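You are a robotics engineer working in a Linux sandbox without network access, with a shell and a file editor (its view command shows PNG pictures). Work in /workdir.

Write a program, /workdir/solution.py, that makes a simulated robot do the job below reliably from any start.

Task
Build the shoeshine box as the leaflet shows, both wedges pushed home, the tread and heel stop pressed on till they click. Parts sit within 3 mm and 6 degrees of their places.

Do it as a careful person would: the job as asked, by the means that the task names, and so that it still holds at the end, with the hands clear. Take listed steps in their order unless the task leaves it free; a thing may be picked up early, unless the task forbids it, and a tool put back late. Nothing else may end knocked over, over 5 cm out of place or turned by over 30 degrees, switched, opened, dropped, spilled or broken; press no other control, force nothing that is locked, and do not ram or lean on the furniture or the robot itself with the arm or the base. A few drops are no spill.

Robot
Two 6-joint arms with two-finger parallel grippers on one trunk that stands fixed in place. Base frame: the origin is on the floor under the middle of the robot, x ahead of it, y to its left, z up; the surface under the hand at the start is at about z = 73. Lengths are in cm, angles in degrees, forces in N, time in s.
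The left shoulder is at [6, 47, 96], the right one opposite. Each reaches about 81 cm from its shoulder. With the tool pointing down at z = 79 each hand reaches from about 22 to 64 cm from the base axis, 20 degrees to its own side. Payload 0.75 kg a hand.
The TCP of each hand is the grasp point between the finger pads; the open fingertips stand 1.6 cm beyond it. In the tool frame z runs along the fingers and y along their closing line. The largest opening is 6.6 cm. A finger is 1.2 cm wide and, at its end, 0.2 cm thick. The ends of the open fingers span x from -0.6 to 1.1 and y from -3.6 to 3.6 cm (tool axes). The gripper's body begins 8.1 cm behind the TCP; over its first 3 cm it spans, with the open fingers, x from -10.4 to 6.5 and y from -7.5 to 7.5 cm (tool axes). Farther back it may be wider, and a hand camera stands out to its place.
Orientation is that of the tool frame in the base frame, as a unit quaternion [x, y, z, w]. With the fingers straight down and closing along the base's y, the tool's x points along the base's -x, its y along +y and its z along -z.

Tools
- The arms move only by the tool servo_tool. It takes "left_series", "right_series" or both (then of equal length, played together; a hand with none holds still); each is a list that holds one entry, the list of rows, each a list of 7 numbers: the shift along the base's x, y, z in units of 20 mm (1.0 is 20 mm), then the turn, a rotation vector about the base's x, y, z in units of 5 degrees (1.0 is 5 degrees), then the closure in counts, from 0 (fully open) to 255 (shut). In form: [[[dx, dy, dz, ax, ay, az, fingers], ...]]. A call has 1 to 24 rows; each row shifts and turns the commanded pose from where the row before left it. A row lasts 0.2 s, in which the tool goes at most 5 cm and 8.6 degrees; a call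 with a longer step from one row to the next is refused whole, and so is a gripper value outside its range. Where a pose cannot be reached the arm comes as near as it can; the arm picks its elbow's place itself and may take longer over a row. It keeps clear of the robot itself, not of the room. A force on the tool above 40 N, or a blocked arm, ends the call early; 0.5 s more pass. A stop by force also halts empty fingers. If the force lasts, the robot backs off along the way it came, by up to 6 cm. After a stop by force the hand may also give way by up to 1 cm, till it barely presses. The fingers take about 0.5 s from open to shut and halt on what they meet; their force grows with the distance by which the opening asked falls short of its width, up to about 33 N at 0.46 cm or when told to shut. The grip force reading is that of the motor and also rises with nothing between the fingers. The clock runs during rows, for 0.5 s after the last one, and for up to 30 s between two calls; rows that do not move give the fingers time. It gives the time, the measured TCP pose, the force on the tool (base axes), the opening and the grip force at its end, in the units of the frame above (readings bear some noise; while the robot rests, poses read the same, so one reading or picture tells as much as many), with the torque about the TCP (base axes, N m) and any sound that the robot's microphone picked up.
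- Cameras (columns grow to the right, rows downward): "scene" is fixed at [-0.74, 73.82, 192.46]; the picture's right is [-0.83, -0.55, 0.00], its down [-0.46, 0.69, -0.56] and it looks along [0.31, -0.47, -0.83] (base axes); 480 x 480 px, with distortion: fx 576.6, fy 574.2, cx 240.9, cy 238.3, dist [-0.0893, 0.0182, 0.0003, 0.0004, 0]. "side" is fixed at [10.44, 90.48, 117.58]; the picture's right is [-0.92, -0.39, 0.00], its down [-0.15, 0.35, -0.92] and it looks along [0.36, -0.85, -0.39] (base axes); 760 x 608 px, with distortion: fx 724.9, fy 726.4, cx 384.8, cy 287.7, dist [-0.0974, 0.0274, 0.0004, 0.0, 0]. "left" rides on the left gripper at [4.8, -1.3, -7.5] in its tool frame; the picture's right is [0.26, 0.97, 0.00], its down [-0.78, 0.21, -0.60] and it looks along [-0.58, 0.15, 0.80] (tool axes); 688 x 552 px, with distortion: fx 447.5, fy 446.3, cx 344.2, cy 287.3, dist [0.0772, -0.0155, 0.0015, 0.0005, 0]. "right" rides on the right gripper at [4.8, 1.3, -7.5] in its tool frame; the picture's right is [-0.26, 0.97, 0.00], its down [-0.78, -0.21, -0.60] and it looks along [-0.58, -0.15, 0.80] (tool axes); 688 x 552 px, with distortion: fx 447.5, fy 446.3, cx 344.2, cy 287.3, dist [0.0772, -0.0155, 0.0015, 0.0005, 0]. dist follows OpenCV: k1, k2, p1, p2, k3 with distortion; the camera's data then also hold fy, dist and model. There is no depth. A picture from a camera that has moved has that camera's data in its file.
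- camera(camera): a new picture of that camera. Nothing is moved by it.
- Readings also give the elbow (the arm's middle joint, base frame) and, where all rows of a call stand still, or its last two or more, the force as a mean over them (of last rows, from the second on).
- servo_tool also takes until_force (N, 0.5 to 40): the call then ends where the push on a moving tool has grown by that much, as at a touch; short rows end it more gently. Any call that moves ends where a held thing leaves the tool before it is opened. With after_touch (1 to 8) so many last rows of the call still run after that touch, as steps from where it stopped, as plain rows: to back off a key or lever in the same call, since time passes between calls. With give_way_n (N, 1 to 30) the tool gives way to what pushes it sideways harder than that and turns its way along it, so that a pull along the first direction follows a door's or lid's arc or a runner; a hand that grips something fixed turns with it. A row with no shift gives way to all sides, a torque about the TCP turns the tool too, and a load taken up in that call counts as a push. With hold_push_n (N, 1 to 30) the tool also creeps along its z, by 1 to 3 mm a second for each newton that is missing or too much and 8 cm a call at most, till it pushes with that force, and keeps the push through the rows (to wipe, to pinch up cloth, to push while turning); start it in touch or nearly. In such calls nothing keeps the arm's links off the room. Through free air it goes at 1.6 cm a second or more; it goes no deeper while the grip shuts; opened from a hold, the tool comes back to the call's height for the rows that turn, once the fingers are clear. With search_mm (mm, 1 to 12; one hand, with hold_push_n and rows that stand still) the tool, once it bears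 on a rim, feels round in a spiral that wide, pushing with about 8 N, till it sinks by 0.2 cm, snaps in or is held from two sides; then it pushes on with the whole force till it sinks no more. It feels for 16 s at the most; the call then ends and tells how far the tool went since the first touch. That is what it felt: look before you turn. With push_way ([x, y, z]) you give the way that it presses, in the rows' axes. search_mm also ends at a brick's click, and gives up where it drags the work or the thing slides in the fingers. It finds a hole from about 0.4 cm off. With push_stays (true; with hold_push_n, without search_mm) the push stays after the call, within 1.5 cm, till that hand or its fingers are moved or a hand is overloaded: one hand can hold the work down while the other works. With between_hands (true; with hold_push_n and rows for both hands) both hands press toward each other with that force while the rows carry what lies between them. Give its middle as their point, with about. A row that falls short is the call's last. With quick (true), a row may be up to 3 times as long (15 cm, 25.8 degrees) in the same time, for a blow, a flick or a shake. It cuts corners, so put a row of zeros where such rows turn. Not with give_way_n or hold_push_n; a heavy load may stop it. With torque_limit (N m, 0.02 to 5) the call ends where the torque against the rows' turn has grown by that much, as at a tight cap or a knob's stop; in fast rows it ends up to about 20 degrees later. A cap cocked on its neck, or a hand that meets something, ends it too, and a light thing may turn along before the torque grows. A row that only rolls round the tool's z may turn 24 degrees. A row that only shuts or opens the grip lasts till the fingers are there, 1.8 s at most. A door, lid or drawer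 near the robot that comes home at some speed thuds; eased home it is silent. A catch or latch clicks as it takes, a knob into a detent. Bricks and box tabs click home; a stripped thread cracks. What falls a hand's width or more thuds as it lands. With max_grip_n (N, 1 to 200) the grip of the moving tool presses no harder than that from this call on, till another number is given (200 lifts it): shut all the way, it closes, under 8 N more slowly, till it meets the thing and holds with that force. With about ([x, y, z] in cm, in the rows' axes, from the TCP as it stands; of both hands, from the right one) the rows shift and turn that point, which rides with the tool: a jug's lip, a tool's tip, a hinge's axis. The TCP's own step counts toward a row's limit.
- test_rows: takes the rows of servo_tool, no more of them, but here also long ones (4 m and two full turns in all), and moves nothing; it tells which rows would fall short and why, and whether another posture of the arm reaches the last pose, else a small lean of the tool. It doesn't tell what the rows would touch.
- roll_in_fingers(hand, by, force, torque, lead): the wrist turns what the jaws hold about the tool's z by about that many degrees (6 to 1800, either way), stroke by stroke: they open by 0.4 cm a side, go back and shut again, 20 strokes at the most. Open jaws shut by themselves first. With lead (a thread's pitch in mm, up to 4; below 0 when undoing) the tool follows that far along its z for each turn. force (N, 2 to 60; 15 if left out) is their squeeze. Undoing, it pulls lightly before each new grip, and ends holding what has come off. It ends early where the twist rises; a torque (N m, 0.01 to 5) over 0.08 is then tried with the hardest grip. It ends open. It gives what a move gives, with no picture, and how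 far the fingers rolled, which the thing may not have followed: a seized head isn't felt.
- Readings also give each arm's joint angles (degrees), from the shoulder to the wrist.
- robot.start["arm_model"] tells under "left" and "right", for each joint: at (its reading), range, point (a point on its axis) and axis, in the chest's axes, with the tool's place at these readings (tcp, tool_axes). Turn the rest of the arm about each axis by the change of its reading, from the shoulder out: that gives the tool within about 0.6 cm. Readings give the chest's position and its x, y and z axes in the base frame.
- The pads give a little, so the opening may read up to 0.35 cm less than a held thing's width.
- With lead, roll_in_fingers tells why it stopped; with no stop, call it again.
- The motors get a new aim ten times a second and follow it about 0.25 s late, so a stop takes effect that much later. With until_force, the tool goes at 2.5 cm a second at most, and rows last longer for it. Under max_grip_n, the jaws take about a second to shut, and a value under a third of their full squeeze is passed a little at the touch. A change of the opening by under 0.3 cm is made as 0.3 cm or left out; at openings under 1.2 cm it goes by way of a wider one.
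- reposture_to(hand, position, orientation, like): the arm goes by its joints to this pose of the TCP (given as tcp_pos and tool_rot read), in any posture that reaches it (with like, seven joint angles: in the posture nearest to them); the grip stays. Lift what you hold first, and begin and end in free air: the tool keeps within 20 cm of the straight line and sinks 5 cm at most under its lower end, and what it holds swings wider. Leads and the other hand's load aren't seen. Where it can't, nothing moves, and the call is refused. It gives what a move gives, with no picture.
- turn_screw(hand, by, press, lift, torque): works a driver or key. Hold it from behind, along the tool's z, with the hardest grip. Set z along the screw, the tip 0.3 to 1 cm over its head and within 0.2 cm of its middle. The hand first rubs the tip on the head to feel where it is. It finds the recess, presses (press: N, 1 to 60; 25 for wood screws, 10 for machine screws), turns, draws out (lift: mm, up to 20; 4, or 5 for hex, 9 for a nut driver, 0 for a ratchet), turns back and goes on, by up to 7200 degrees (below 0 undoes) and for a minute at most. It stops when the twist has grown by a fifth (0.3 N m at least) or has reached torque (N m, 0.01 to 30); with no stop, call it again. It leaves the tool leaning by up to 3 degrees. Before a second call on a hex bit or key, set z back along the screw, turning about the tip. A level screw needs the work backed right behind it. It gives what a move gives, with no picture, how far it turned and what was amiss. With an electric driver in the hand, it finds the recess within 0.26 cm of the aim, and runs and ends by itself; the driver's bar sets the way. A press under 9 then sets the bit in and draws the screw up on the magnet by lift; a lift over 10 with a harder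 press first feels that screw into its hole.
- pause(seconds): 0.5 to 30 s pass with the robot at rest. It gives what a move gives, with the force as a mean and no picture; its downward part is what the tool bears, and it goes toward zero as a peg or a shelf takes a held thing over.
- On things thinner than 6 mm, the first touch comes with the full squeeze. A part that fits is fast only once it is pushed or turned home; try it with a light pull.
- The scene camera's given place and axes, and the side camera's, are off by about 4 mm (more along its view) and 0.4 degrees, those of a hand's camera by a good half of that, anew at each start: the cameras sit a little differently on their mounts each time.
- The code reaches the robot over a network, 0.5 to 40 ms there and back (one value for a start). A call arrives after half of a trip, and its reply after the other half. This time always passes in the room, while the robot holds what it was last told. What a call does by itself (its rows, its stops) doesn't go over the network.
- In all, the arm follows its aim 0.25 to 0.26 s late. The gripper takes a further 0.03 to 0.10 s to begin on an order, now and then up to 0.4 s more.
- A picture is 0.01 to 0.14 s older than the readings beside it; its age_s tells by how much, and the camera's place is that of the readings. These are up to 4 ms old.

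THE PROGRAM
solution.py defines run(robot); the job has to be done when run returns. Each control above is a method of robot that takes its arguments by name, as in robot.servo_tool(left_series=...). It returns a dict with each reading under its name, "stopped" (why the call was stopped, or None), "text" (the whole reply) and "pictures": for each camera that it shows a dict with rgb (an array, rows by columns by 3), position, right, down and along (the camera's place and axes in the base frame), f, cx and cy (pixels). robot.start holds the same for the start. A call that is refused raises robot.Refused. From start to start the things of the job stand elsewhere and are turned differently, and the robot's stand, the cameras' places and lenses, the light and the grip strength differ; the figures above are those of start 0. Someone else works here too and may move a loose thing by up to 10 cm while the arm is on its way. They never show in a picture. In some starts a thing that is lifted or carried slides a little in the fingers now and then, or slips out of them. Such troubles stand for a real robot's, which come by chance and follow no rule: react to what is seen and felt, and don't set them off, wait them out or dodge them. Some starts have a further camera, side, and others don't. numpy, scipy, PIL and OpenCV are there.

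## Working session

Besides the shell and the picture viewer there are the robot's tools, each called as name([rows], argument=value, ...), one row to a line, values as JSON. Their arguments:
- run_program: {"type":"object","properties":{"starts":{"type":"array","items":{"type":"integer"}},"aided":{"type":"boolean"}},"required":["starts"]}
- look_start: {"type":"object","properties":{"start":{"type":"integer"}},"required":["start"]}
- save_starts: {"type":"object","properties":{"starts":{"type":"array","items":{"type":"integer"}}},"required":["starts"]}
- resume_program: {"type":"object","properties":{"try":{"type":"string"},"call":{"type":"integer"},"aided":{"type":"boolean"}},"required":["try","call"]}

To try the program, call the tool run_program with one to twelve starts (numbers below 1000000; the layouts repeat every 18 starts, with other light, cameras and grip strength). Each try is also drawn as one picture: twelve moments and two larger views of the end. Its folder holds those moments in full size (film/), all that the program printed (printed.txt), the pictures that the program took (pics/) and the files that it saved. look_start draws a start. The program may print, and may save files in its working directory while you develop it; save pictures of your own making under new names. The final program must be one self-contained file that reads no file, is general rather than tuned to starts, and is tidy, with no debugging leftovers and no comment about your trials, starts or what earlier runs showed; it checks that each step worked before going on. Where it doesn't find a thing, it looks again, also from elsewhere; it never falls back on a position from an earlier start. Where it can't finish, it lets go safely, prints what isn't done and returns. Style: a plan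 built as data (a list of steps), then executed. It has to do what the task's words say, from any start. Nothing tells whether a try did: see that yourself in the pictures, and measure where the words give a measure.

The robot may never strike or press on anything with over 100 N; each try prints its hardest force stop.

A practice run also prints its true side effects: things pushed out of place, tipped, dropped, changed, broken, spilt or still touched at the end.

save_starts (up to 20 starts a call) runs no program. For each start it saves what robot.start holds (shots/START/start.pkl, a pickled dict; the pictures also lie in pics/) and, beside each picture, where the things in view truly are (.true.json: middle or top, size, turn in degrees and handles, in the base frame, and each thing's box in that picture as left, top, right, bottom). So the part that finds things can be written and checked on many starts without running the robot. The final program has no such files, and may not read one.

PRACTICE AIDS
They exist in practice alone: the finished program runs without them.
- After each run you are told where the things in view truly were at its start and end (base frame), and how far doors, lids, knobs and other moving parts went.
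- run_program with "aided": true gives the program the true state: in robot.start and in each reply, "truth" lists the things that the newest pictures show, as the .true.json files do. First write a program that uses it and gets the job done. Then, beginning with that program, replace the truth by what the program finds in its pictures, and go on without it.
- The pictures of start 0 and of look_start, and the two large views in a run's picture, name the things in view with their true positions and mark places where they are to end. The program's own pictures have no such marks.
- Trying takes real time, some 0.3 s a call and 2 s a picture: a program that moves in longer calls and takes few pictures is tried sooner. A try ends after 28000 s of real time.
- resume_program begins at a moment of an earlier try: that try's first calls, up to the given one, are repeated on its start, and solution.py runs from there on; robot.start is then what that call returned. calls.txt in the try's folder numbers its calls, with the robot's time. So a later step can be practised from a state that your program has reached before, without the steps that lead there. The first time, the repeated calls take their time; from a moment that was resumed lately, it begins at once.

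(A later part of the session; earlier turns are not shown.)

```bash
cd /workdir; cat src/55_making_room.py src/60_assembly.py; cat dev/lab.py dev/hooks.py dev/logw.py dev/build.py
```

```text
# ---------------------------------------------------------------- moving loose parts about

EASY_ENOUGH = 16


def transfer_costs(shop, arm, kind, pose, shifts, things, choices=None):
    """For each grasp, the cost of holding a part in a pose, and the twin of that pose in which it is least."""
    poses = pose @ kind.twins
    costs = hold_costs(shop.scene, arm, choices or GRASPS[kind], poses, shifts, things)
    return costs.min(0), poses[costs.argmin(0)]


@dataclass
class Transfer:
    """A way to move a part: the poses in which the grasp takes it and gives it."""
    cost: float = np.inf
    arm: Arm = None
    grasp: Grasp = None
    start: np.ndarray = None
    end: np.ndarray = None


def best_transfer(shop, part, pose, shifts, around=None, then=None):
    """The cheapest way to bring a part to a pose, with these things around it at first and then."""
    kind, best = part.kind, Transfer()
    around = shop.scene.but(part) if around is None else around
    legs = ((part.pose, [LIFT * Z], around + [part]), (pose, shifts, (around if then is None else then) + [Thing(kind, pose)]))
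    for arm in shop.arms:
        rough = sum(transfer_costs(shop, arm, kind, p, s, None)[0] for p, s, _ in legs) + [g.cost for g in GRASPS[kind]]
        choices = [GRASPS[kind][k] for k in np.argsort(rough)[:600 // len(kind.twins)] if rough[k] < best.cost]
        if choices:
            (taking, starts), (giving, ends) = (transfer_costs(shop, arm, kind, *leg, choices) for leg in legs)
            costs = taking + giving + [grasp.cost for grasp in choices]
            g = costs.argmin()
            if costs[g] < best.cost:
                best = Transfer(costs[g], arm, choices[g], starts[g], ends[g])
    return best


def pick_up(shop, part, transfer, pose):
    """Takes a part, and names its pose so that the transfer ends with it in this pose."""
    part.pose = transfer.start
    note(" grasp", transfer.arm.side, part.kind.name, transfer.cost, transfer.grasp.width, (transfer.start @ transfer.grasp.pose)[:3, 2], (transfer.end @ transfer.grasp.pose)[:3, 2], transfer.arm.solve(transfer.end @ transfer.grasp.pose))
    shop.take(transfer.arm, part, transfer.grasp)
    twin = inverse(transfer.end) @ pose
    part.pose, transfer.arm.grasp = part.pose @ twin, transfer.arm.grasp @ twin


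def gap_between(things, others):
    skin = np.vstack([thing.skin for thing in things])
    return min((other.distance(skin).min() for other in others), default=np.inf)


def free_places(shop, part):
    """Poses in which a part can lie safely and out of the way, and a cost for how cramped each is."""
    kind, trays = part.kind, shop.scene.of(TRAY)
    others, random = shop.scene.but(part, *trays) + shop.reserved, np.random.default_rng(0)
    rests = {HEEL: kind.rests[:2], PILLAR: kind.rests[:2]}.get(kind, kind.rests[:1])
    count = 4000 if kind.reach > 5 else 1000
    poses = at(*random.uniform((24, -50), (60, 45), (count, 2)).T, 0, random.uniform(0, 360, count)) @ random.choice(
        [kind.resting(rest) for rest in rests], count)
    outline_points = kind.skin[::len(kind.skin) // 40 + 1]
    points = carry(poses, outline_points)
    gap = shop.scene.gaps(specks(points.reshape(-1, 3) * (1, 1, 0) + (TABLE + 1) * Z).reshape(count, -1, 4), others, False)
    for tray in trays:
        reach = (np.abs(carry(inverse(tray.pose), points)[..., :2]) - TRAY.half[:2]).max(-1)
        on_top = (reach.max(1) < -0.5) & (kind is not PILLAR)
        poses[on_top, 2, 3] += TRAY.prisms[0].high
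        blocks = np.min([prism.distance(carry(inverse(tray.pose), points.reshape(-1, 3) * (1, 1, 0) + (TABLE + 2) * Z))
                         for prism in TRAY.prisms[1:]], 0).reshape(count, -1).min(1)
        gap = np.minimum(gap, np.where(on_top, blocks + 0.5, reach.min(1)))
    kept = [k for k in np.flatnonzero(gap > 1.2) if shop.scene.clutter.firm(points[k, ::4]).all()]
    poses, cost = poses[kept], 1.5 * (FAR - gap[kept]) + 5 * (kind is TREAD) + 5 * (kind is PILLAR) * (poses[kept, 2, 2] < 0.5)
    if kind is TREAD:
        stands = [Thing(kind, tray.pose @ at(-4.5, -4, 2.4, yaw)) for tray in trays for yaw in (0, 20, 70, 90, 110, 160)]
        for stand in stands:
            if gap_between([stand], others) > 1:
                poses, cost = np.vstack([poses, stand.pose[None]]), np.r_[cost, 0]
    return poses, cost


def best_stop(shop, part, pose, shifts, then):
    """The best place to put a part down, such that it can be brought from there to a pose; with the whole cost."""
    kind, (places, cramped) = part.kind, free_places(shop, part)
    rough = np.zeros((2, len(places)))
    for k, leg in enumerate(((part.pose, [LIFT * Z], shop.scene.things), (pose, shifts, then))):
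        totals = [np.full(len(places), np.inf)]
        for arm in shop.arms:
            costs = transfer_costs(shop, arm, kind, *leg)[0] + [grasp.cost for grasp in GRASPS[kind]]
            kept = [g for g in np.argsort(costs)[:40] if np.isfinite(costs[g])]
            for twin in kind.twins[::len(kind.twins) // 8 + 1] if kept and len(places) else ():
                held = hold_costs(shop.scene, arm, [GRASPS[kind][g] for g in kept], places @ twin, [])
                totals.append((held + costs[kept]).min(1))
        rough[k] = np.min(totals, 0)
    best, rough = (np.inf, None, None), cramped + rough[0] + np.minimum(rough[1], 30)
    for k in np.argsort(rough)[:10]:
        if rough[k] < best[0]:
            first = best_transfer(shop, part, places[k], [3 * Z])
            second = best_transfer(shop, Thing(kind, places[k]), pose, shifts, then)
            best = min(best, (cramped[k] + first.cost + min(second.cost, 30), first, places[k]), key=lambda b: b[0])
    return best


def best_rake(shop, part):
    """The best straight push by the fingertips that brings a part into the open: cost, arm, poses, opening, shift."""
    others, best = shop.scene.but(part), (np.inf,)
    long = part.kind.reach > 5
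    across = part.pose[:3, 1] if abs(part.pose[2, 1]) < 0.7 else part.pose[:3, 2]
    ways = [unit(across * (s, s, 0)) for s in (1, -1)] if long else turn(Z, np.arange(0, 360, 30)) @ X
    opening, skin = (6.0 if long else 1.6), part.skin
    for way, far in itertools.product(ways, (3, 5, 8)):
        moved = [Thing(part.kind, shifted(part.pose, way * far * k / 3)) for k in (1, 2, 3)]
        if (gap_between(moved, others + shop.reserved) < min(0.5, gap_between([part], others + shop.reserved))
                or not shop.scene.clutter.firm(moved[-1].skin[::8]).all()):
            continue
        after = min(transfer_costs(shop, arm, part.kind, moved[-1].pose, [LIFT * Z], others + moved[-1:])[0].min() for arm in shop.arms)
        if not after < best[0]:
            continue
        back = ((skin - part.middle) @ way).min()
        side = np.cross(Z, way)
        starts = np.array([pointing(turn(side, lean) @ -Z, sign * side, part.middle + way * (back - 1.9), skin[:, 2].min() + 0.3)
                           for lean in range(-30, 46, 15) for sign in (1, -1)])
        for arm in shop.arms:
            q = arm.solve(np.stack([backed(starts), starts, shifted(starts, way * (far + 1.3)), backed(shifted(starts, way * far))]))
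            costs = strain(q).max(0) + after + far / 4
            for k in np.argsort(costs):
                if costs[k] < best[0] and min(shop.scene.room(arm, q[:2, k], opening, others + [part]).min(),
                                              shop.scene.room(arm, q[2:, k], opening, others).min()) > 0.2:
                    best = (costs[k], arm, starts[k], opening, way * far)
    return best


def rake(shop, part, arm, start, opening, shift):
    note(" rake", part.kind.name, arm.side, shift)
    shop.rig.grip(arm, opening)
    shop.travel(arm, backed(start))
    shop.rig.settle(arm, start, within=(0.3, 0.3, 0.12), step=0.7)
    shop.rig.slide(arm, shifted(start, shift + 1.3 * unit(shift)), 0.3)
    shop.rig.slide(arm, shifted(start, shift + 0.5 * unit(shift)), 0.4)
    shop.rig.slide(arm, backed(arm.tool), 0.8)
    part.pose = shifted(part.pose, shift)
    shop.inspect(part, 5)


def lying_on(shop, thing):
    return [other for other in shop.loose() if other is not thing and other.middle[2] > thing.middle[2] + 0.2
            and gap_between([other], [thing]) < 0.3]


def bring_within_reach(shop, part, pose, shifts, then=None, must_move=False, waiting=()):
    """Uncovers a part and moves it about till one grasp can bring it to a pose. Returns that transfer.

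    With the things that stand around then, this is done ahead of time.
    """
    if part in waiting:
        raise Trouble(f"the {part.kind.name} is hemmed in")
    for other in lying_on(shop, part):
        move_aside(shop, other, (*waiting, part))
    for _ in range(6):
        around = shop.scene.but(part) if then is None else then
        shop.inspect(part)
        direct = best_transfer(shop, part, pose, shifts, around)
        if direct.cost < EASY_ENOUGH and not must_move:
            return direct
        cost, transfer, place = best_stop(shop, part, pose, shifts, around)
        note(" direct", direct.cost, "stop", cost)
        if direct.cost < cost + 4 and not must_move:
            return direct
        if transfer and transfer.arm:
            pick_up(shop, part, transfer, place)
            shop.set_down(transfer.arm, place)
            must_move = False
            continue
        cost, *push = best_rake(shop, part)
        if push:
            rake(shop, part, *push)
            must_move = must_move and gap_between([part], shop.reserved) < 0.5
            continue
        near = sorted((gap_between([other], [part]) + other.kind.reach / 5, k) for k, other in enumerate(shop.loose())
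                      if other is not part and other not in waiting and other.kind not in (SIDE, DIVIDER, END))
        if not near or near[0][0] > 7:
            break
        move_aside(shop, shop.loose()[near[0][1]], (*waiting, part))
    raise Trouble(f"no grasp takes the {part.kind.name} where it has to go")


# ---------------------------------------------------------------- putting parts into their seats

@dataclass
class Joint:
    """How a kind of part goes in: onto which kind, touching it where, and along which way of its own.

    Counted back along that way from the seat, it hovers at clear, meets its mate at entry and is let go at rest.
    """
    onto: Kind
    touches: list
    clear: float
    entry: float
    rest: float = 0.0
    way: np.ndarray = field(default_factory=lambda: -Z)


JOINTS = {
    END: Joint(FLOOR, [(3.5, 0, 0), (-3.5, 0, 0)], 3.2, 1.2),
    SIDE: Joint(END, [(11.5, 0, 3.5), (-11.5, 0, 3.5)], 8.8, 3.4),
    DIVIDER: Joint(SIDE, [(6.2, 0, 3.5), (-6.2, 0, 3.5)], 9.0, 3.5),
    BRIDGE: Joint(END, [(11.5, 0, 4.0), (-11.5, 0, 4.0)], 6.3, 4.3),
    WEDGE: Joint(END, [(-0.8, 0, 0.5), (0.4, 0, 0.5)], 5.4, 3.6, 0.6, X),
    PILLAR: Joint(BRIDGE, [(0, 0, 0)], 3.0, 1.0),
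    FOOTREST: Joint(PILLAR, [(5, 0, 0.5), (-5, 0, 0.5)], 3.0, 1.0),
    TREAD: Joint(FOOTREST, [(2.2, 0, 0), (-2.2, 0, 0)], 2.8, 0.8),
    HEEL: Joint(FOOTREST, [(1.3, 0, 0), (-1.3, 0, 0)], 2.8, 0.8),
}


def mates(shop, kind, seat):
    """For each touch of a part in this seat, the part of the box that it touches there."""
    built = [thing for thing in shop.box if thing.kind is JOINTS[kind].onto]
    return [min(built, key=lambda thing: np.linalg.norm(thing.seat[:3, 3] - point))
            for point in carry(seat, JOINTS[kind].touches)]


def target(shop, kind, seat):
    """The pose in which a part fits its mates as they truly stand."""
    touches = carry(seat, JOINTS[kind].touches)
    frames = [mate.pose @ inverse(mate.seat) for mate in mates(shop, kind, seat)]
    points = np.array([carry(pose, point) for pose, point in zip(frames, touches)])
    yaw = heading(frames[0])
    if len(points) > 1:
        is_now, should = (np.degrees(np.arctan2(*(p[0] - p[1])[1::-1])) for p in (points, touches))
        yaw = is_now - should
    return frame(place=points.mean(0)) @ at(yaw=yaw) @ frame(place=-touches.mean(0)) @ seat


def drawn_back(kind, pose, far):
    """A part's pose so far before its seat. One that slides in sideways is kept a little above its bed."""
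    way = JOINTS[kind].way
    return pose @ frame(place=-far * way + (1 + way[2]) * np.clip(0.1 * (far - 1), 0, 0.4) * Z)


def seat_shifts(kind, pose):
    return [drawn_back(kind, pose, far)[:3, 3] - pose[:3, 3] for far in (JOINTS[kind].entry, JOINTS[kind].clear)]


def twinned(kind, pose):
    return pose @ np.array(kind.twins)


def best_transfer(shop, thing, pose, shifts):
    """The cheapest (cost, arm, grasp, pose to take it in, pose to bring it to) for moving a thing to a pose."""
    kind, found = thing.kind, []
    starts, ends = twinned(kind, thing.pose), twinned(kind, pose)
    for arm in shop.arms:
        rough = [hold_costs(shop.scene, arm, GRASPS[kind], poses, s).min(0) for poses, s in ((starts, [LIFT * Z]), (ends, shifts))]
        choices = [grasp for grasp, cost in zip(GRASPS[kind], sum(rough)) if np.isfinite(cost)]
        if choices:
            taking = hold_costs(shop.scene, arm, choices, starts, [LIFT * Z], shop.scene.things)
            giving = hold_costs(shop.scene, arm, choices, ends, shifts, shop.scene.but(thing))
            costs = taking.min(0) + giving.min(0) + [grasp.cost for grasp in choices]
            g = costs.argmin()
            found.append((costs[g], arm, choices[g], starts[taking[:, g].argmin()], ends[giving[:, g].argmin()]))
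    return min(found, key=lambda option: option[0], default=(np.inf, None, None, None, None))


def measure_box(shop, views, own=(), groups=(), shift=0.25):
    """Measures the box as a whole, and then some of its parts each on its own."""
    whole = Group(shop.box, lying(shift, 3 * shift, 0.05, 0.1))
    shop.measure(views, [whole, *groups])
    if whole.support < 0.35:
        raise Lost("the box is not where it was", shop.box[0])
    singles = [Group([thing], lying(0.06, 0.4, 0.04, 0.3)) for thing in own]
    shop.measure(views, singles + [Group(g.things, g.spread / 3) for g in groups], 4)


def insert(shop, arm, seat):
    """Brings the part that an arm holds into its seat."""
    rig, part, eye = shop.rig, arm.held, shop.rig.other(arm)
    kind, joint = part.kind, JOINTS[part.kind]
    own = list(dict.fromkeys(mates(shop, kind, seat)))

    def tool_at(far):
        return drawn_back(kind, target(shop, kind, seat), far) @ inverse(arm.grasp)

    def tip():
        return carry(part.pose, np.mean(joint.touches, 0))

    def left():
        goal = target(shop, kind, seat)
        return (carry(goal, np.mean(joint.touches, 0)) - tip()) @ goal[:3, :3] @ joint.way

    def off():
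        goal = drawn_back(kind, target(shop, kind, seat), left())
        return (carry(part.pose, joint.touches) - carry(goal, joint.touches)) @ goal[:3, :3]

    shop.travel(arm, solve(arm.side, tool_at(joint.clear)))
    point = (tip() + carry(target(shop, kind, seat), np.mean(joint.touches, 0))) / 2
    views = shop.look(eye, [part, *own], point, 2, [shop.picture(arm)])
    measure_box(shop, views, own, [shop.in_hand(arm)])
    note("  hover", off().ravel())
    rig.settle(arm, tool_at(joint.clear), tip(), (0.15, 0.15, 0.3))
    for attempt in range(6):
        rig.settle(arm, tool_at(joint.entry + 0.35), tip(), (0.06, 0.06, 0.2), 0.8)
        note("  mouth", left(), off().ravel())
        views = (views if attempt == 0 else shop.look(eye, [part, *own], tip(), 1)) + [shop.picture(arm), shop.picture(eye)]
        measure_box(shop, views, own, [shop.in_hand(arm, 0.08, 1)], 0.08)
        note("  mouth seen", left(), off().ravel())
        if np.abs(off()).max() > 0.07:
            rig.settle(arm, tool_at(joint.entry + 0.35), tip(), (0.05, 0.05, 0.2))
            note("  mouth", left(), off().ravel())
        rig.slide(arm, tool_at(max(joint.entry - 0.8, 0)), 0.2)
        note("  pecked", left(), off().ravel(), rig.reply[arm.side + "_wrist_force"])
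        if left() < joint.entry - 0.4:
            break
    else:
        raise Trouble(f"the {kind.name} does not go in")
    for _ in range(8):
        if left() < joint.rest + 0.08:
            break
        before = left()
        rig.slide(arm, tool_at(max(left() - 1.2, joint.rest - 0.3)), 0.3)
        note("  pushed", left(), off().ravel(), rig.reply[arm.side + "_wrist_force"], [k for k in rig.reply if "sound" in k])
        if left() > before - 0.05:
            break
    part.seat = seat


def mount(shop, kind, seat):
    """Takes a loose part of this kind and puts it into its seat."""
    joint = JOINTS[kind]
    pose = target(shop, kind, seat)
    loose = [thing for thing in shop.scene.of(kind) if thing.seat is None]
    options = [best_transfer(shop, thing, drawn_back(kind, pose, joint.rest), seat_shifts(kind, pose)) for thing in loose]
    part, (cost, arm, *_) = min(zip(loose, options), key=lambda pair: pair[1][0])
    if not np.isfinite(cost):
        raise Trouble(f"no grasp takes the {kind.name} to its seat")
    shop.sight(shop.look(arm, [part], part.middle, 2), part)
    cost, arm, grasp, part.pose, end = best_transfer(shop, part, drawn_back(kind, pose, joint.rest), seat_shifts(kind, pose))
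    note(" grasp", arm.side, "cost %.1f" % cost, grasp.width, "lean", (part.pose @ grasp.pose)[:3, 2], (end @ grasp.pose)[:3, 2], solve(arm.side, end @ grasp.pose))
    shop.take(arm, part, grasp)
    twin = inverse(end) @ drawn_back(kind, pose, joint.rest)
    part.pose, arm.grasp = part.pose @ twin, arm.grasp @ twin
    insert(shop, arm, seat)
    shop.let_go(arm, grasp.opening)
    views = shop.look(shop.rig.other(arm), [part], part.middle, 1, [shop.picture(arm), shop.picture(shop.rig.other(arm))])
    shop.measure(views, [Group([thing for thing in shop.box if thing is not part], lying(0.2, 0.6, 0.05, 0.1)), Group([part], lying(0.15, 1, 0.2, 1))])
    note(" SEATED", kind.name, twist_to(target(shop, kind, seat), part.pose))
import os; os.environ['OMP_NUM_THREADS']=os.environ['OPENBLAS_NUM_THREADS']='1'
import glob, pickle, time, sys
_src=''.join(open(f).read() for f in sorted(glob.glob('/workdir/src/*.py')))
open('/tmp/_all.py','w').write(_src); exec(compile(_src,'/tmp/_all.py','exec'))
np.set_printoptions(precision=2,suppress=True,linewidth=170); cv2.setNumThreads(1)
def readlog(path):
    out=[]
    with open(path,'rb') as f:
        while True:
            try: out.append(pickle.load(f))
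            except (EOFError,pickle.UnpicklingError): return out
def srun(s): return f"{'007' if s<9 else '008'}_start{s}"
def readq(r,h):
    q=Linkage(h).solve(frame(Rotation.from_quat(r[h+'_tool_rot']).as_matrix(),r[h+'_tcp_pos']))
    return np.array(r[h+'_joint angles'])[[0,1,3,4,5,6]] if np.isnan(q).any() else q
ZERO={h:Linkage(h) for h in SIDES}
def load(run,cal=ZERO):
    L=readlog(f'/workdir/runs/{run}/log.pkl'); V=[]; last=L[0][2]; truth={}
    for n,kw,r in L:
        if 'left_tcp_pos' in r: last=r
        for t in r.get('truth',[]): truth.setdefault((t['name'],tuple(np.round(np.array(t['centre'])/1.0))),t)
        for c,p in r['pictures'].items():
            if c in SIDES and n!='start':
                p=dict(p,rgb=cv2.imdecode(p['rgb'],1)[...,::-1].copy()); V.append(View(c,p,{h:(readq(last,h),last[h+'_opening']) for h in SIDES},cal))
    return V,list(truth.values())
NAMES={'box floor':FLOOR,'red side board':SIDE,'divider':DIVIDER,'end board':END,'bridge board':BRIDGE,'red wedge':WEDGE,'pillar':PILLAR,'footrest':FOOTREST,'brass heel stop':HEEL,'rubber tread':TREAD,'board stand':RACK,'fittings board':TRAY}
def true_things(truth):
    out=[]
    for t in truth:
        k=NAMES.get(t['name'])
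        if k is None: continue
        R=turn(Z,t['yaw'])@(turn(X,t['tilt']) if k is HEEL else np.eye(3)); p=np.array(t['centre'])-R@k.middle
        if k in(RACK,TRAY): p=np.r_[t['centre'][:2],73]
        th=Thing(k,frame(R,p)); th.truth=t; out.append(th)
    return out
def overlay(v,things,scale=1,others=None,gamma=1):
    im=cv2.resize((255*(v.rgb[...,::-1]/255)**gamma).astype(np.uint8),None,fx=scale,fy=scale,interpolation=cv2.INTER_CUBIC)
    for t in things:
        P=outline(v,t,others or things,2000)[0]
        for u in v.project(P)[0]: cv2.circle(im,tuple(int(round(a)) for a in (u+.5)*scale-.5),0 if scale<2 else 1,(0,255,0) if t.kind.colour!='grey' else (255,0,255),-1)
    return im
def sheet(ims,cols,scale=1,path='/tmp/a.png'):
    H=max(i.shape[0] for i in ims); W=max(i.shape[1] for i in ims)
    ims=[cv2.copyMakeBorder(i,0,H-i.shape[0],0,W-i.shape[1],0) for i in ims]
    if scale!=1: ims=[cv2.resize(i,None,fx=scale,fy=scale,interpolation=cv2.INTER_AREA if scale<1 else cv2.INTER_CUBIC) for i in ims]
    while len(ims)%cols: ims.append(ims[0]*0)
    cv2.imwrite(path,np.vstack([np.hstack(ims[k:k+cols]) for k in range(0,len(ims),cols)]))
exec(open('/workdir/dev/logw.py').read()); exec(open('/workdir/dev/hooks.py').read())
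def runviews(run,cal,first=0):
    """call number -> View"""
    L=readlog(f'/workdir/runs/{run}/log.pkl'); V={}; last=L[0][2]
    for i,(n,kw,r) in enumerate(L):
        if 'left_tcp_pos' in r: last=r
        for c,p in r['pictures'].items():
            if c in SIDES and n!='start':
                p=dict(p,rgb=cv2.imdecode(p['rgb'],1)[...,::-1].copy()); V[i+first]=View(c,p,{h:(readq(last,h),last[h+'_opening']) for h in SIDES},cal)
    return V
def fingers(v,im,scale=1):
    for h,a in v.arms.items():
        for s in (1,-1):
            P=carry(a.tool,(finger_points(np.linspace(1.6,-3.9,12))+Y*a.opening/2)*(1,s,1)); u,ok=v.project(P)
            for p in u[ok]: cv2.circle(im,tuple(int(round(b)) for b in (p+.5)*scale-.5),1,(0,255,255),-1)
    return im
def crop(v,im,point,r,scale=1):
    u=((v.project(np.array([point]))[0][0]+.5)*scale).astype(int); r=int(r*scale); im=cv2.copyMakeBorder(im,2*r+900,2*r+900,2*r+900,2*r+900,0); u+=2*r+900
    return im[u[1]-r:u[1]+r,u[0]-r:u[0]+r]
def survey_of(s,which=1):
    c0,c1,pairs,poses=pickle.load(open(f'/tmp/cal{s}.pkl','rb')); cal=linkages((c0,c1)[which]); V,truth=load(srun(s),cal); T=true_things(truth)
    for t,(k,p) in zip(T,poses): t.pose=p
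    return V,T,cal,pairs
import types, io, os, traceback
NAMES={'box floor':FLOOR,'red side board':SIDE,'divider':DIVIDER,'end board':END,'bridge board':BRIDGE,'red wedge':WEDGE,'pillar':PILLAR,'footrest':FOOTREST,'brass heel stop':HEEL,'rubber tread':TREAD,'board stand':RACK,'fittings board':TRAY}
def true_things(truth):
    out=[]
    for t in truth:
        k=NAMES.get(t['name'])
        if k is None: continue
        R=turn(Z,t['yaw']+180*(k is WEDGE))@(turn(Z,90)@turn(X,t['tilt']) if k is HEEL else np.eye(3)); p=np.array(t['centre'])-R@k.middle
        if k in(RACK,TRAY): p=np.r_[t['centre'][:2],73]
        out.append(Thing(k,frame(R,p))); out[-1].truth=t
    return out
KINDS={k.name:k for k in list(globals().values()) if isinstance(k,Kind)}
CLASSES={k:v for k,v in list(globals().items()) if isinstance(v,type) and v.__module__==__name__}
class P(pickle.Pickler):
    def persistent_id(s,o):
        if isinstance(o,Kind): return 'K'+o.name
        if isinstance(o,Log): return 'R'
        if isinstance(o,type) and CLASSES.get(o.__name__) is o: return 'C'+o.__name__
    def reducer_override(s,o):
        if CLASSES.get(type(o).__name__) is type(o) and not isinstance(o,(Kind,Log)): return (object.__new__,(type(o),),{k:(v if k!='rgb' else np.zeros(v.shape[:2]+(0,),np.uint8)) for k,v in o.__dict__.items() if k not in('reply','open_pixels')})
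        return NotImplemented
class U(pickle.Unpickler):
    def persistent_load(s,i): return KINDS[i[1:]] if i[0]=='K' else CLASSES[i[1:]] if i[0]=='C' else s.robot
LOG=[None]
def note(*w):
    r=LOG[0]; print('%4d'%(r.n if r else 0),*[round(float(a),2) if isinstance(a,(float,np.floating)) else a for a in w])
def checkpoint(shop,label):
    n=LOG[0].n; note('==== checkpoint',label,'clock',shop.rig.reply['clock'],'cpu %.0f'%time.process_time())
    with open(f'ck{n}.pkl','wb') as f: P(f).dump((shop,label))
def restore(path,robot=None):
    u=U(open(path,'rb')); u.robot=robot; return u.load()
def begin(robot,resume=None):
    sys.stdout=open('out.txt','w',buffering=1); LOG[0]=r=Log(robot)
    if not resume: return Workshop(r),None
    run,n=resume; shop,label=restore(f'/workdir/runs/{run}/ck{n}.pkl',r); r.n=n; shop.rig.call('pause',seconds=0.5)
    return shop,label
import pickle, sys, time
cv2.setNumThreads(1); np.set_printoptions(precision=2,suppress=True,linewidth=200)
class Log:
    def __init__(s,robot):
        s.robot=robot; s.start=robot.start; s.Refused=robot.Refused; s.f=open('log.pkl','wb'); s.n=0; s.truth={}
        s.put('start',{},robot.start)
    def put(s,name,kw,r):
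        r=dict(r)
        for t in r.get('truth',[]): s.truth.setdefault((t['name'],tuple(np.round(np.array(t['centre'])/1.0))),t)
        if name=='camera': r.pop('text',None)
        r['pictures']={c:{k:(v if k!='rgb' else cv2.imencode('.jpg',v[...,::-1],[cv2.IMWRITE_JPEG_QUALITY,97,cv2.IMWRITE_JPEG_SAMPLING_FACTOR,cv2.IMWRITE_JPEG_SAMPLING_FACTOR_444])[1]) for k,v in p.items()} for c,p in r['pictures'].items()}
        pickle.dump((name,kw,r),s.f); s.f.flush()
    def __getattr__(s,name):
        def call(**kw):
            r=getattr(s.robot,name)(**kw); s.n+=1; s.put(name,kw,r); return r
        return call
import glob, sys
src=''.join(open(f).read() for f in sorted(glob.glob('/workdir/src/*.py')))
for extra in sys.argv[1:]: src+='\n\n'+open(extra).read()
open('/workdir/solution.py','w').write(src); compile(src,'solution.py','exec')
```

View /workdir/start0/pics/000_scene.png

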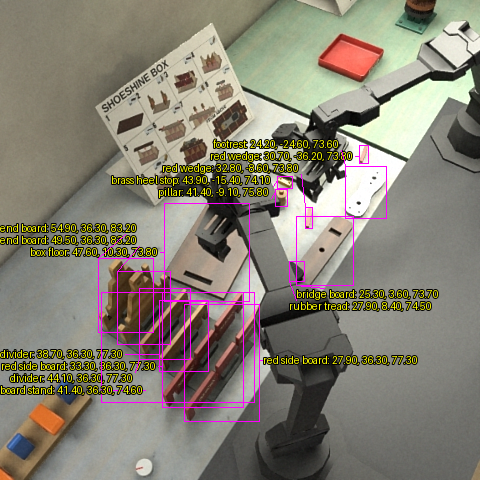

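```bash
cd /workdir; cat /tmp/e2.py | head -80; cat /tmp/det.py; ls /tmp/*.pkl /tmp/*.py; cat runs/012_start17/out.txt | tail -40
```

```text
RESUME=None
def survey(shop):
    rig=shop.rig
    for a in shop.arms:
        rig.slide(a,frame(a.tool[:3,:3],[*a.tool[:2,3],107]),2); rig.follow(a,stepped(a.side,[a.q,PARK])); rig.anchor(a)
    V=shop.survey_views(); rig.calibration.update(calibrate_by_texture(V))
    T=shop.scene.things=true_things(LOG[0].truth.values())
    for w in (12,6):
        for v in V: v.calibrate(rig.calibration)
        G=[Group([t],lying(.25,1.0,.02,.05)) for t in T if t.kind in(FLOOR,SIDE,DIVIDER,END,BRIDGE,FOOTREST)]
        fit(V,G,T,w,calibration=rig.calibration,most=80); note(np.array([g.support for g in G]),rig.calibration)
    f=shop.scene.of(FLOOR)[0]; f.seat=frame()
    if f.pose[1,0]<0: f.pose=f.pose@at(yaw=180)
STEPS=[(survey,),(mount,END,at(-11.5,0,1.7,90)),(mount,END,at(11.5,0,1.7,90)),(mount,SIDE,at(0,-6.2,1.7)),(mount,SIDE,at(0,6.2,1.7)),(mount,DIVIDER,at(-3.8,0,1.7,90)),(mount,DIVIDER,at(3.8,0,1.7,90))]
def run(robot):
    shop,label=begin(robot,RESUME)
    try:
        for k,(f,*a) in enumerate(STEPS):
            if k<(label or 0): continue
            checkpoint(shop,k); f(shop,*a)
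        checkpoint(shop,k+1)
    except Exception: traceback.print_exc(file=sys.stdout)
exec(open('/workdir/dev/lab.py').read())
VERB=len(sys.argv)>2
if not VERB: note=lambda *a:None
def err(t,T):
    best=(99,99)
    for o in T:
        if o.kind is t.kind:
            for tw in t.kind.twins[:4]: 
                e=(np.linalg.norm(t.middle-o.middle),apart(t.pose@tw,o.pose)[1] if t.kind not in(PILLAR,TREAD,HEEL) else np.degrees(np.arccos(np.clip(abs(t.pose[2,2]) if t.kind is PILLAR else t.pose[2,2],-1,1)))-o.truth['tilt'])
                if e[0]+abs(e[1])/10<best[0]+abs(best[1])/10: best=e
    return best
for s in eval(sys.argv[1]):
    V,T,cal,pairs=survey_of(s,0); W=whites(V); known=[]; t0=time.process_time(); times=[]
    T=true_things(load(srun(s))[1])
    for body in ([stocked_rack()],*[[[Thing(k,k.resting(np.eye(3)))]] for k in (FLOOR,BRIDGE,TRAY,FOOTREST)]):
        r=find(V,W,body,known); known+=r or []; times.append(time.process_time()-t0)
    for w in (12,6):
        G=[Group([t],lying(.25,1.0,.02,.05)) for t in known if t.kind.colour]
        for t in known:
            t.pose=at(*t.pose[:2,3],73+{SIDE:.8,DIVIDER:.8,END:2}.get(t.kind,0),heading(t.pose))
        fit(V,G,known,w,calibration=cal,most=80,view_spread=1 if w>6 else .5)
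        for v in V: v.calibrate(cal)
    for k in (WEDGE,WEDGE,PILLAR,PILLAR,HEEL,TREAD):
        r=find(V,W,[[Thing(k,k.resting(R))] for R in k.rests],known,True); known+=r or []; times.append(time.process_time()-t0)
    f=[t for t in known if t.kind is FLOOR][0]; sh=[t for t in T if t.kind is FLOOR][0].middle-f.middle
    for t in T: t.pose=shifted(t.pose,-sh)
    E=[(t.kind.name,*np.round(err(t,T),2).tolist()) for t in known]
    print(s,len(known),'t %.0f'%times[-1],[e for e in E if e[1]>.75 or abs(e[2])>4],[k.name for k in KINDS.values() if k.colour and sum(t.kind is k for t in known)<k.count],flush=True)
    if VERB: print(np.diff([0]+times),E)
    pickle.dump([(t.kind.name,t.pose) for t in known],open(f'/tmp/det{s}.pkl','wb'))
/tmp/_all.py
/tmp/cal.py
/tmp/cal0.pkl
/tmp/cal1.pkl
/tmp/cal10.pkl
/tmp/cal11.pkl
/tmp/cal12.pkl
/tmp/cal13.pkl
/tmp/cal14.pkl
/tmp/cal15.pkl
/tmp/cal16.pkl
/tmp/cal17.pkl
/tmp/cal2.pkl
/tmp/cal3.pkl
/tmp/cal4.pkl
/tmp/cal5.pkl
/tmp/cal6.pkl
/tmp/cal7.pkl
/tmp/cal8.pkl
/tmp/cal9.pkl
/tmp/col.pkl
/tmp/col.py
/tmp/design.py
/tmp/det.py
/tmp/det0.pkl
/tmp/det1.pkl
/tmp/det10.pkl
/tmp/det11.pkl
/tmp/det12.pkl
/tmp/det13.pkl
/tmp/det14.pkl
/tmp/det15.pkl
/tmp/det16.pkl
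/tmp/det17.pkl
/tmp/det2.pkl
/tmp/det3.pkl
/tmp/det4.pkl
/tmp/det5.pkl
/tmp/det6.pkl
/tmp/det7.pkl
/tmp/det8.pkl
/tmp/det9.pkl
/tmp/e1.py
/tmp/e2.py
/tmp/e3.py
/tmp/fit1.py
/tmp/fit2.py
/tmp/fit3.py
/tmp/fit4.py
/tmp/gm.py
/tmp/id1.py
/tmp/id2.py
/tmp/id3.py
/tmp/lay.py
/tmp/ls.py
/tmp/maps.py
/tmp/ne0.pkl
/tmp/ne1.pkl
/tmp/ne10.pkl
/tmp/ne11.pkl
/tmp/ne12.pkl
/tmp/ne13.pkl
/tmp/ne14.pkl
/tmp/ne15.pkl
/tmp/ne16.pkl
/tmp/ne17.pkl
/tmp/ne2.pkl
/tmp/ne3.pkl
/tmp/ne4.pkl
/tmp/ne5.pkl
/tmp/ne6.pkl
/tmp/ne7.pkl
/tmp/ne8.pkl
/tmp/ne9.pkl
/tmp/r2.py
/tmp/r3.py
/tmp/rect.py
/tmp/reg.py
/tmp/reg2.py
/tmp/sfm_003_start0.pkl
/tmp/sfm_003_start17.pkl
/tmp/site.py
/tmp/t.py
/tmp/t1.py
  62 [-0.17 -0.96 -0.21] 0.89
  66 pic
  69 pic
  70 [ 0.15 -0.88 -0.45] 0.52
  73 pic
  76 pic
  78 0.9 [-0.01 -0.1   1.   -0.18  0.22 -0.02] [0.1, -0.3, -1.7]
  79 0.8 [ 0.03 -0.05  0.98  0.    0.04 -0.03] [-5.0, -7.4, -1.7]
  80 0.7 [-0.01 -0.09  0.84 -0.18  0.21 -0.03] [-1.5, -1.8, -1.8]
  81 0.6 [ 0.02 -0.02  0.61 -0.    0.03  0.05] [0.7, 1.1, -0.5]
  82 0.5 [ 0.01 -0.03  0.61 -0.04  0.14  0.06] [1.2, 2.6, -2.2]
  83 0.4 [ 0.05  0.03  0.57  0.26 -0.    0.05] [2.1, 3.6, 0.0]
  84 0.3 [ 0.04 -0.02  0.42  0.14 -0.05  0.04] [-0.4, -0.6, -0.8]
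  85 0.2 [ 0.04 -0.02  0.34  0.14 -0.05  0.03] [0.9, 1.9, -1.7]
  86 0.1 [ 0.08  0.08  0.18  0.14 -0.05  0.03] [-0.5, 0.8, -1.9]
  87 0.0 [ 0.08  0.08  0.17  0.14 -0.05  0.03] [0.9, 1.2, -2.8]
  88 -0.1 [ 0.08  0.07  0.17  0.14 -0.05  0.03] [5.1, 8.6, -1.3]
  89 -0.2 [ 0.08  0.07  0.17  0.25 -0.01  0.03] [4.8, 6.6, 2.2]
  90 pic
```

```bash
cd /workdir; cat > /tmp/l2.py <<'E'
exec(open('/workdir/dev/lab.py').read())
ims=[]
for s in range(18):
    D=[Thing(KINDS[k],p) for k,p in pickle.load(open(f'/tmp/det{s}.pkl','rb'))]
    print(s,*['%s(%.0f,%.0f,%.0f)'%(t.kind.name[:4],*t.middle[:2],wrapped(heading(t.pose)-90,180)+90) for t in D if t.kind in(FLOOR,RACK,BRIDGE,TRAY,FOOTREST)])
    im=np.full((270,600,3),255,np.uint8); f=lambda P:np.c_[(55-P[:,1])*5,(70-P[:,0])*5].astype(np.int32)
    for t in sorted(D,key=lambda t:t.middle[2]):
        c={'brown':(60,80,130),'red':(0,0,220),'tan':(80,170,220),'grey':(170,170,170),'black':(0,0,0),'brass':(0,220,220),None:(120,200,120)}[t.kind.colour]
        if t.kind is FOOTREST: c=(250,180,180)
        cv2.fillConvexPoly(im,cv2.convexHull(f(t.skin)),c)
    cv2.polylines(im,[f(carry(at(40,2.5,0,90),np.c_[oblong(28,16),np.zeros(4)]))],True,(255,0,0),1)
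    cv2.putText(im,str(s),(5,20),0,.7,(0,0,0),2); cv2.rectangle(im,(0,0),(599,269),(0,0,0)); ims.append(im)
sheet(ims,3,.8)
E
python /tmp/l2.py
```

```text
0 rack(42,36,89) floo(48,10,98) brid(25,4,87) fitt(44,-27,93) foot(24,-25,91)
1 rack(44,34,98) floo(51,4,80) brid(35,-0,87) fitt(51,-31,90) foot(30,-36,78)
2 rack(44,29,90) floo(51,3,176) brid(30,-5,83) fitt(47,-41,90) foot(28,-42,91)
3 rack(56,26,80) floo(57,-2,89) brid(35,-7,89) fitt(57,-41,90) foot(36,-52,91)
4 rack(39,40,93) floo(49,4,96) brid(26,4,91) fitt(41,-24,96) foot(24,-26,87)
5 rack(54,36,73) floo(49,3,71) brid(31,1,88) fitt(52,-30,91) foot(31,-30,96)
6 rack(48,32,84) floo(50,1,96) brid(29,1,102) fitt(43,-37,92) foot(27,-36,92)
7 rack(40,30,74) floo(46,-1,80) brid(28,-4,94) fitt(47,-35,91) foot(24,-35,90)
8 rack(47,27,90) floo(58,7,169) brid(35,-9,98) fitt(52,-43,86) foot(33,-41,112)
9 rack(44,41,94) floo(48,9,78) brid(25,6,92) fitt(50,-27,99) foot(28,-29,90)
10 rack(49,30,75) floo(49,2,90) brid(30,-2,95) fitt(52,-31,95) foot(30,-30,85)
11 rack(48,32,103) floo(55,5,7) brid(26,-3,97) fitt(47,-36,91) foot(27,-38,90)
12 rack(47,26,87) floo(51,-4,85) brid(31,-6,98) fitt(47,-41,94) foot(28,-43,64)
13 rack(49,41,85) floo(61,13,87) brid(43,5,97) fitt(56,-26,90) foot(40,-29,115)
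14 rack(35,40,85) floo(48,15,180) brid(24,4,87) fitt(44,-28,91) foot(21,-26,83)
15 rack(51,39,98) floo(50,8,90) brid(25,-1,91) fitt(47,-26,91) foot(26,-29,86)
16 rack(46,28,80) floo(43,-7,94) brid(28,-8,88) fitt(48,-38,93) foot(26,-36,86)
17 rack(38,36,86) floo(45,9,103) brid(26,-1,92) fitt(46,-31,90) foot(27,-31,90)
```

View /tmp/a.png

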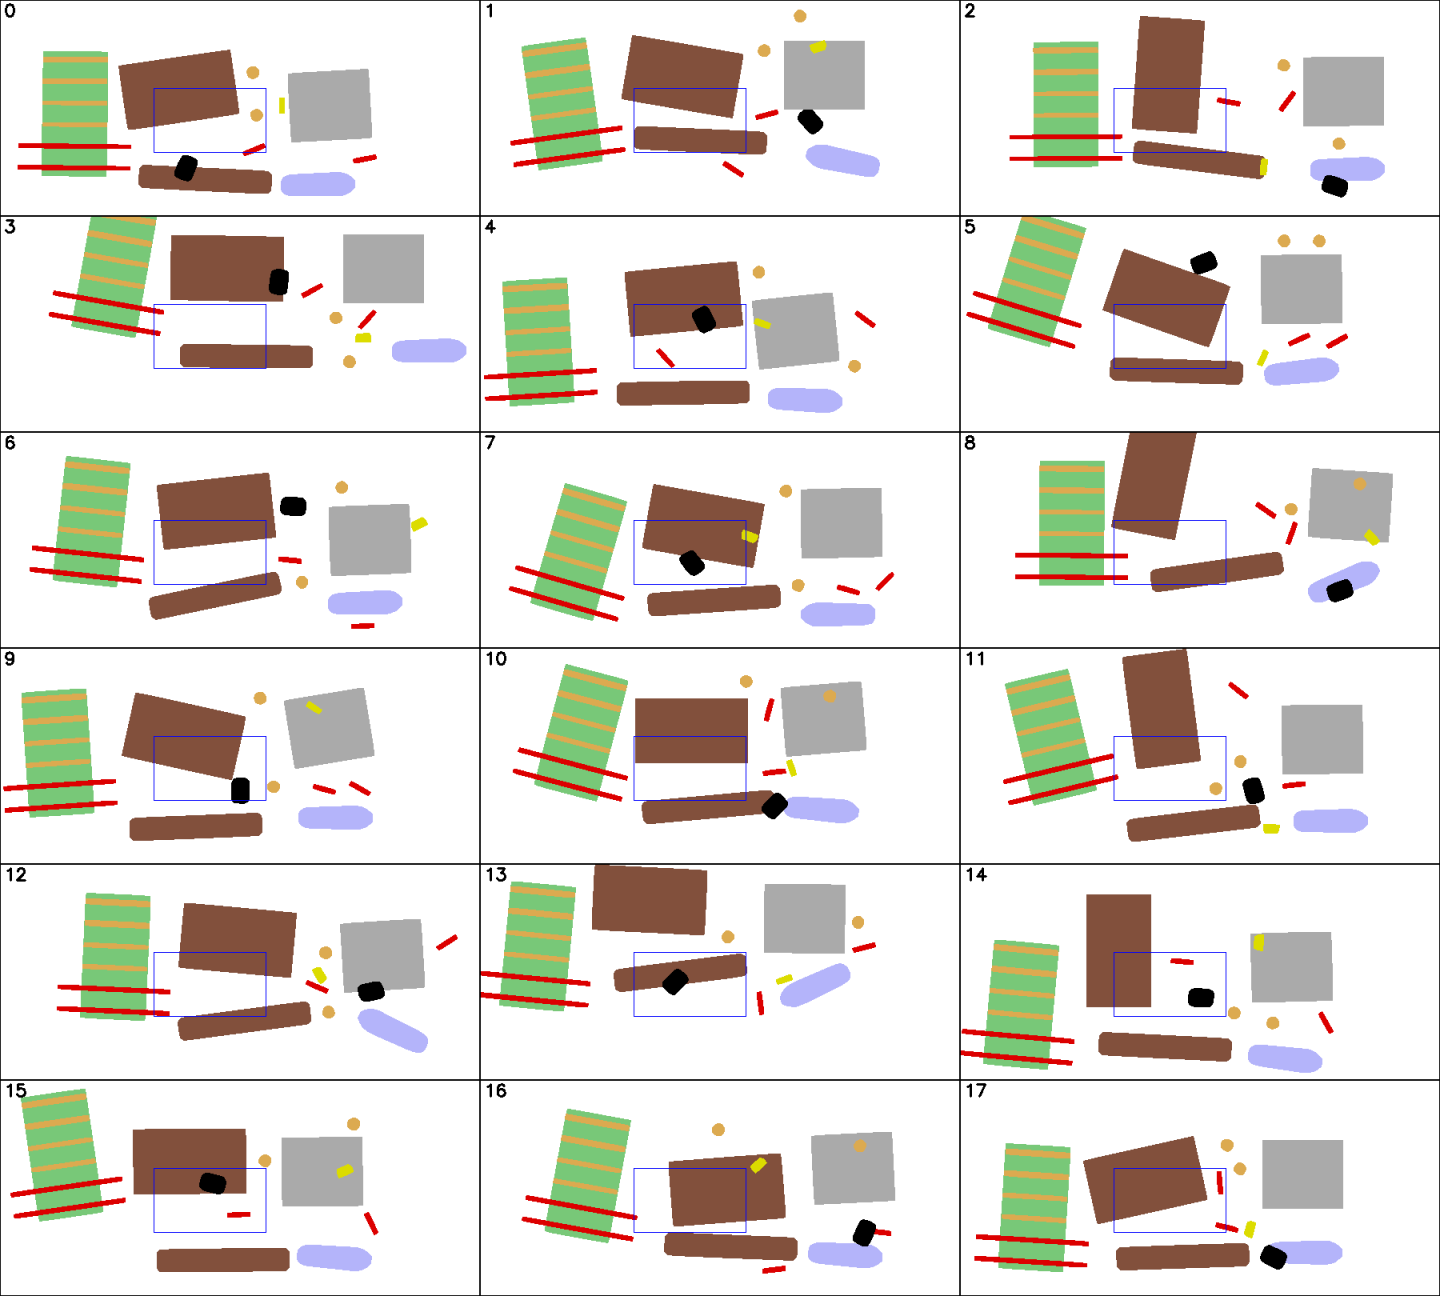

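```bash
cd /workdir; python - <<'E'
import cv2,numpy as np
ims=[cv2.imread(f'/tmp/map{s}.png') for s in (13,3,8,1)]
print(ims[0].shape)
H=min(i.shape[0] for i in ims)
im=np.vstack([np.hstack(ims[:2]),np.hstack(ims[2:])]); s=1500/im.shape[1]
cv2.imwrite('/tmp/a.png',cv2.resize(im,None,fx=s,fy=s,interpolation=cv2.INTER_AREA))
E
cat /tmp/maps.py
```

```text
(312, 504, 3)
import os; os.environ['OMP_NUM_THREADS']=os.environ['OPENBLAS_NUM_THREADS']='1'
exec(open('/workdir/dev/lab.py').read())
S=4
xs=np.arange(90,12,-1/S); ys=np.arange(60,-66,-1/S)
G=np.stack([*np.meshgrid(xs,ys,indexing='ij'),np.full((len(xs),len(ys)),73.5)],-1)
for s in eval(sys.argv[1]):
    cal=pickle.load(open(f'/tmp/cal{s}.pkl','rb'))[1]
    V,truth=load(srun(s),cal); best=np.zeros(G.shape[:2]); im=np.zeros(G.shape,np.uint8)
    for v in V:
        u,ok=v.project(G); ok&=sample(v.open_pixels(),u)>0
        d=v.eye-G; w=ok*(d[...,2]/np.linalg.norm(d,axis=-1))**3
        m=w>best; im[m]=sample(v.rgb,u)[m][:,::-1]; best[m]=w[m]
    for t in true_things(truth):
        P=carry(t.pose,t.kind.edges[:,:3])
        for p in P: cv2.circle(im,(int((60-p[1])*S),int((90-p[0])*S)),0,(0,255,0) if t.kind.reach>5 else (255,0,255))
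    cv2.rectangle(im,(int((60-14)*S),int((90-52)*S)),(int((60+14)*S),int((90-36)*S)),(0,255,255),1)
    cv2.putText(im,str(s),(5,25),0,0.8,(0,255,255),2); cv2.imwrite(f'/tmp/map{s}.png',im)
```

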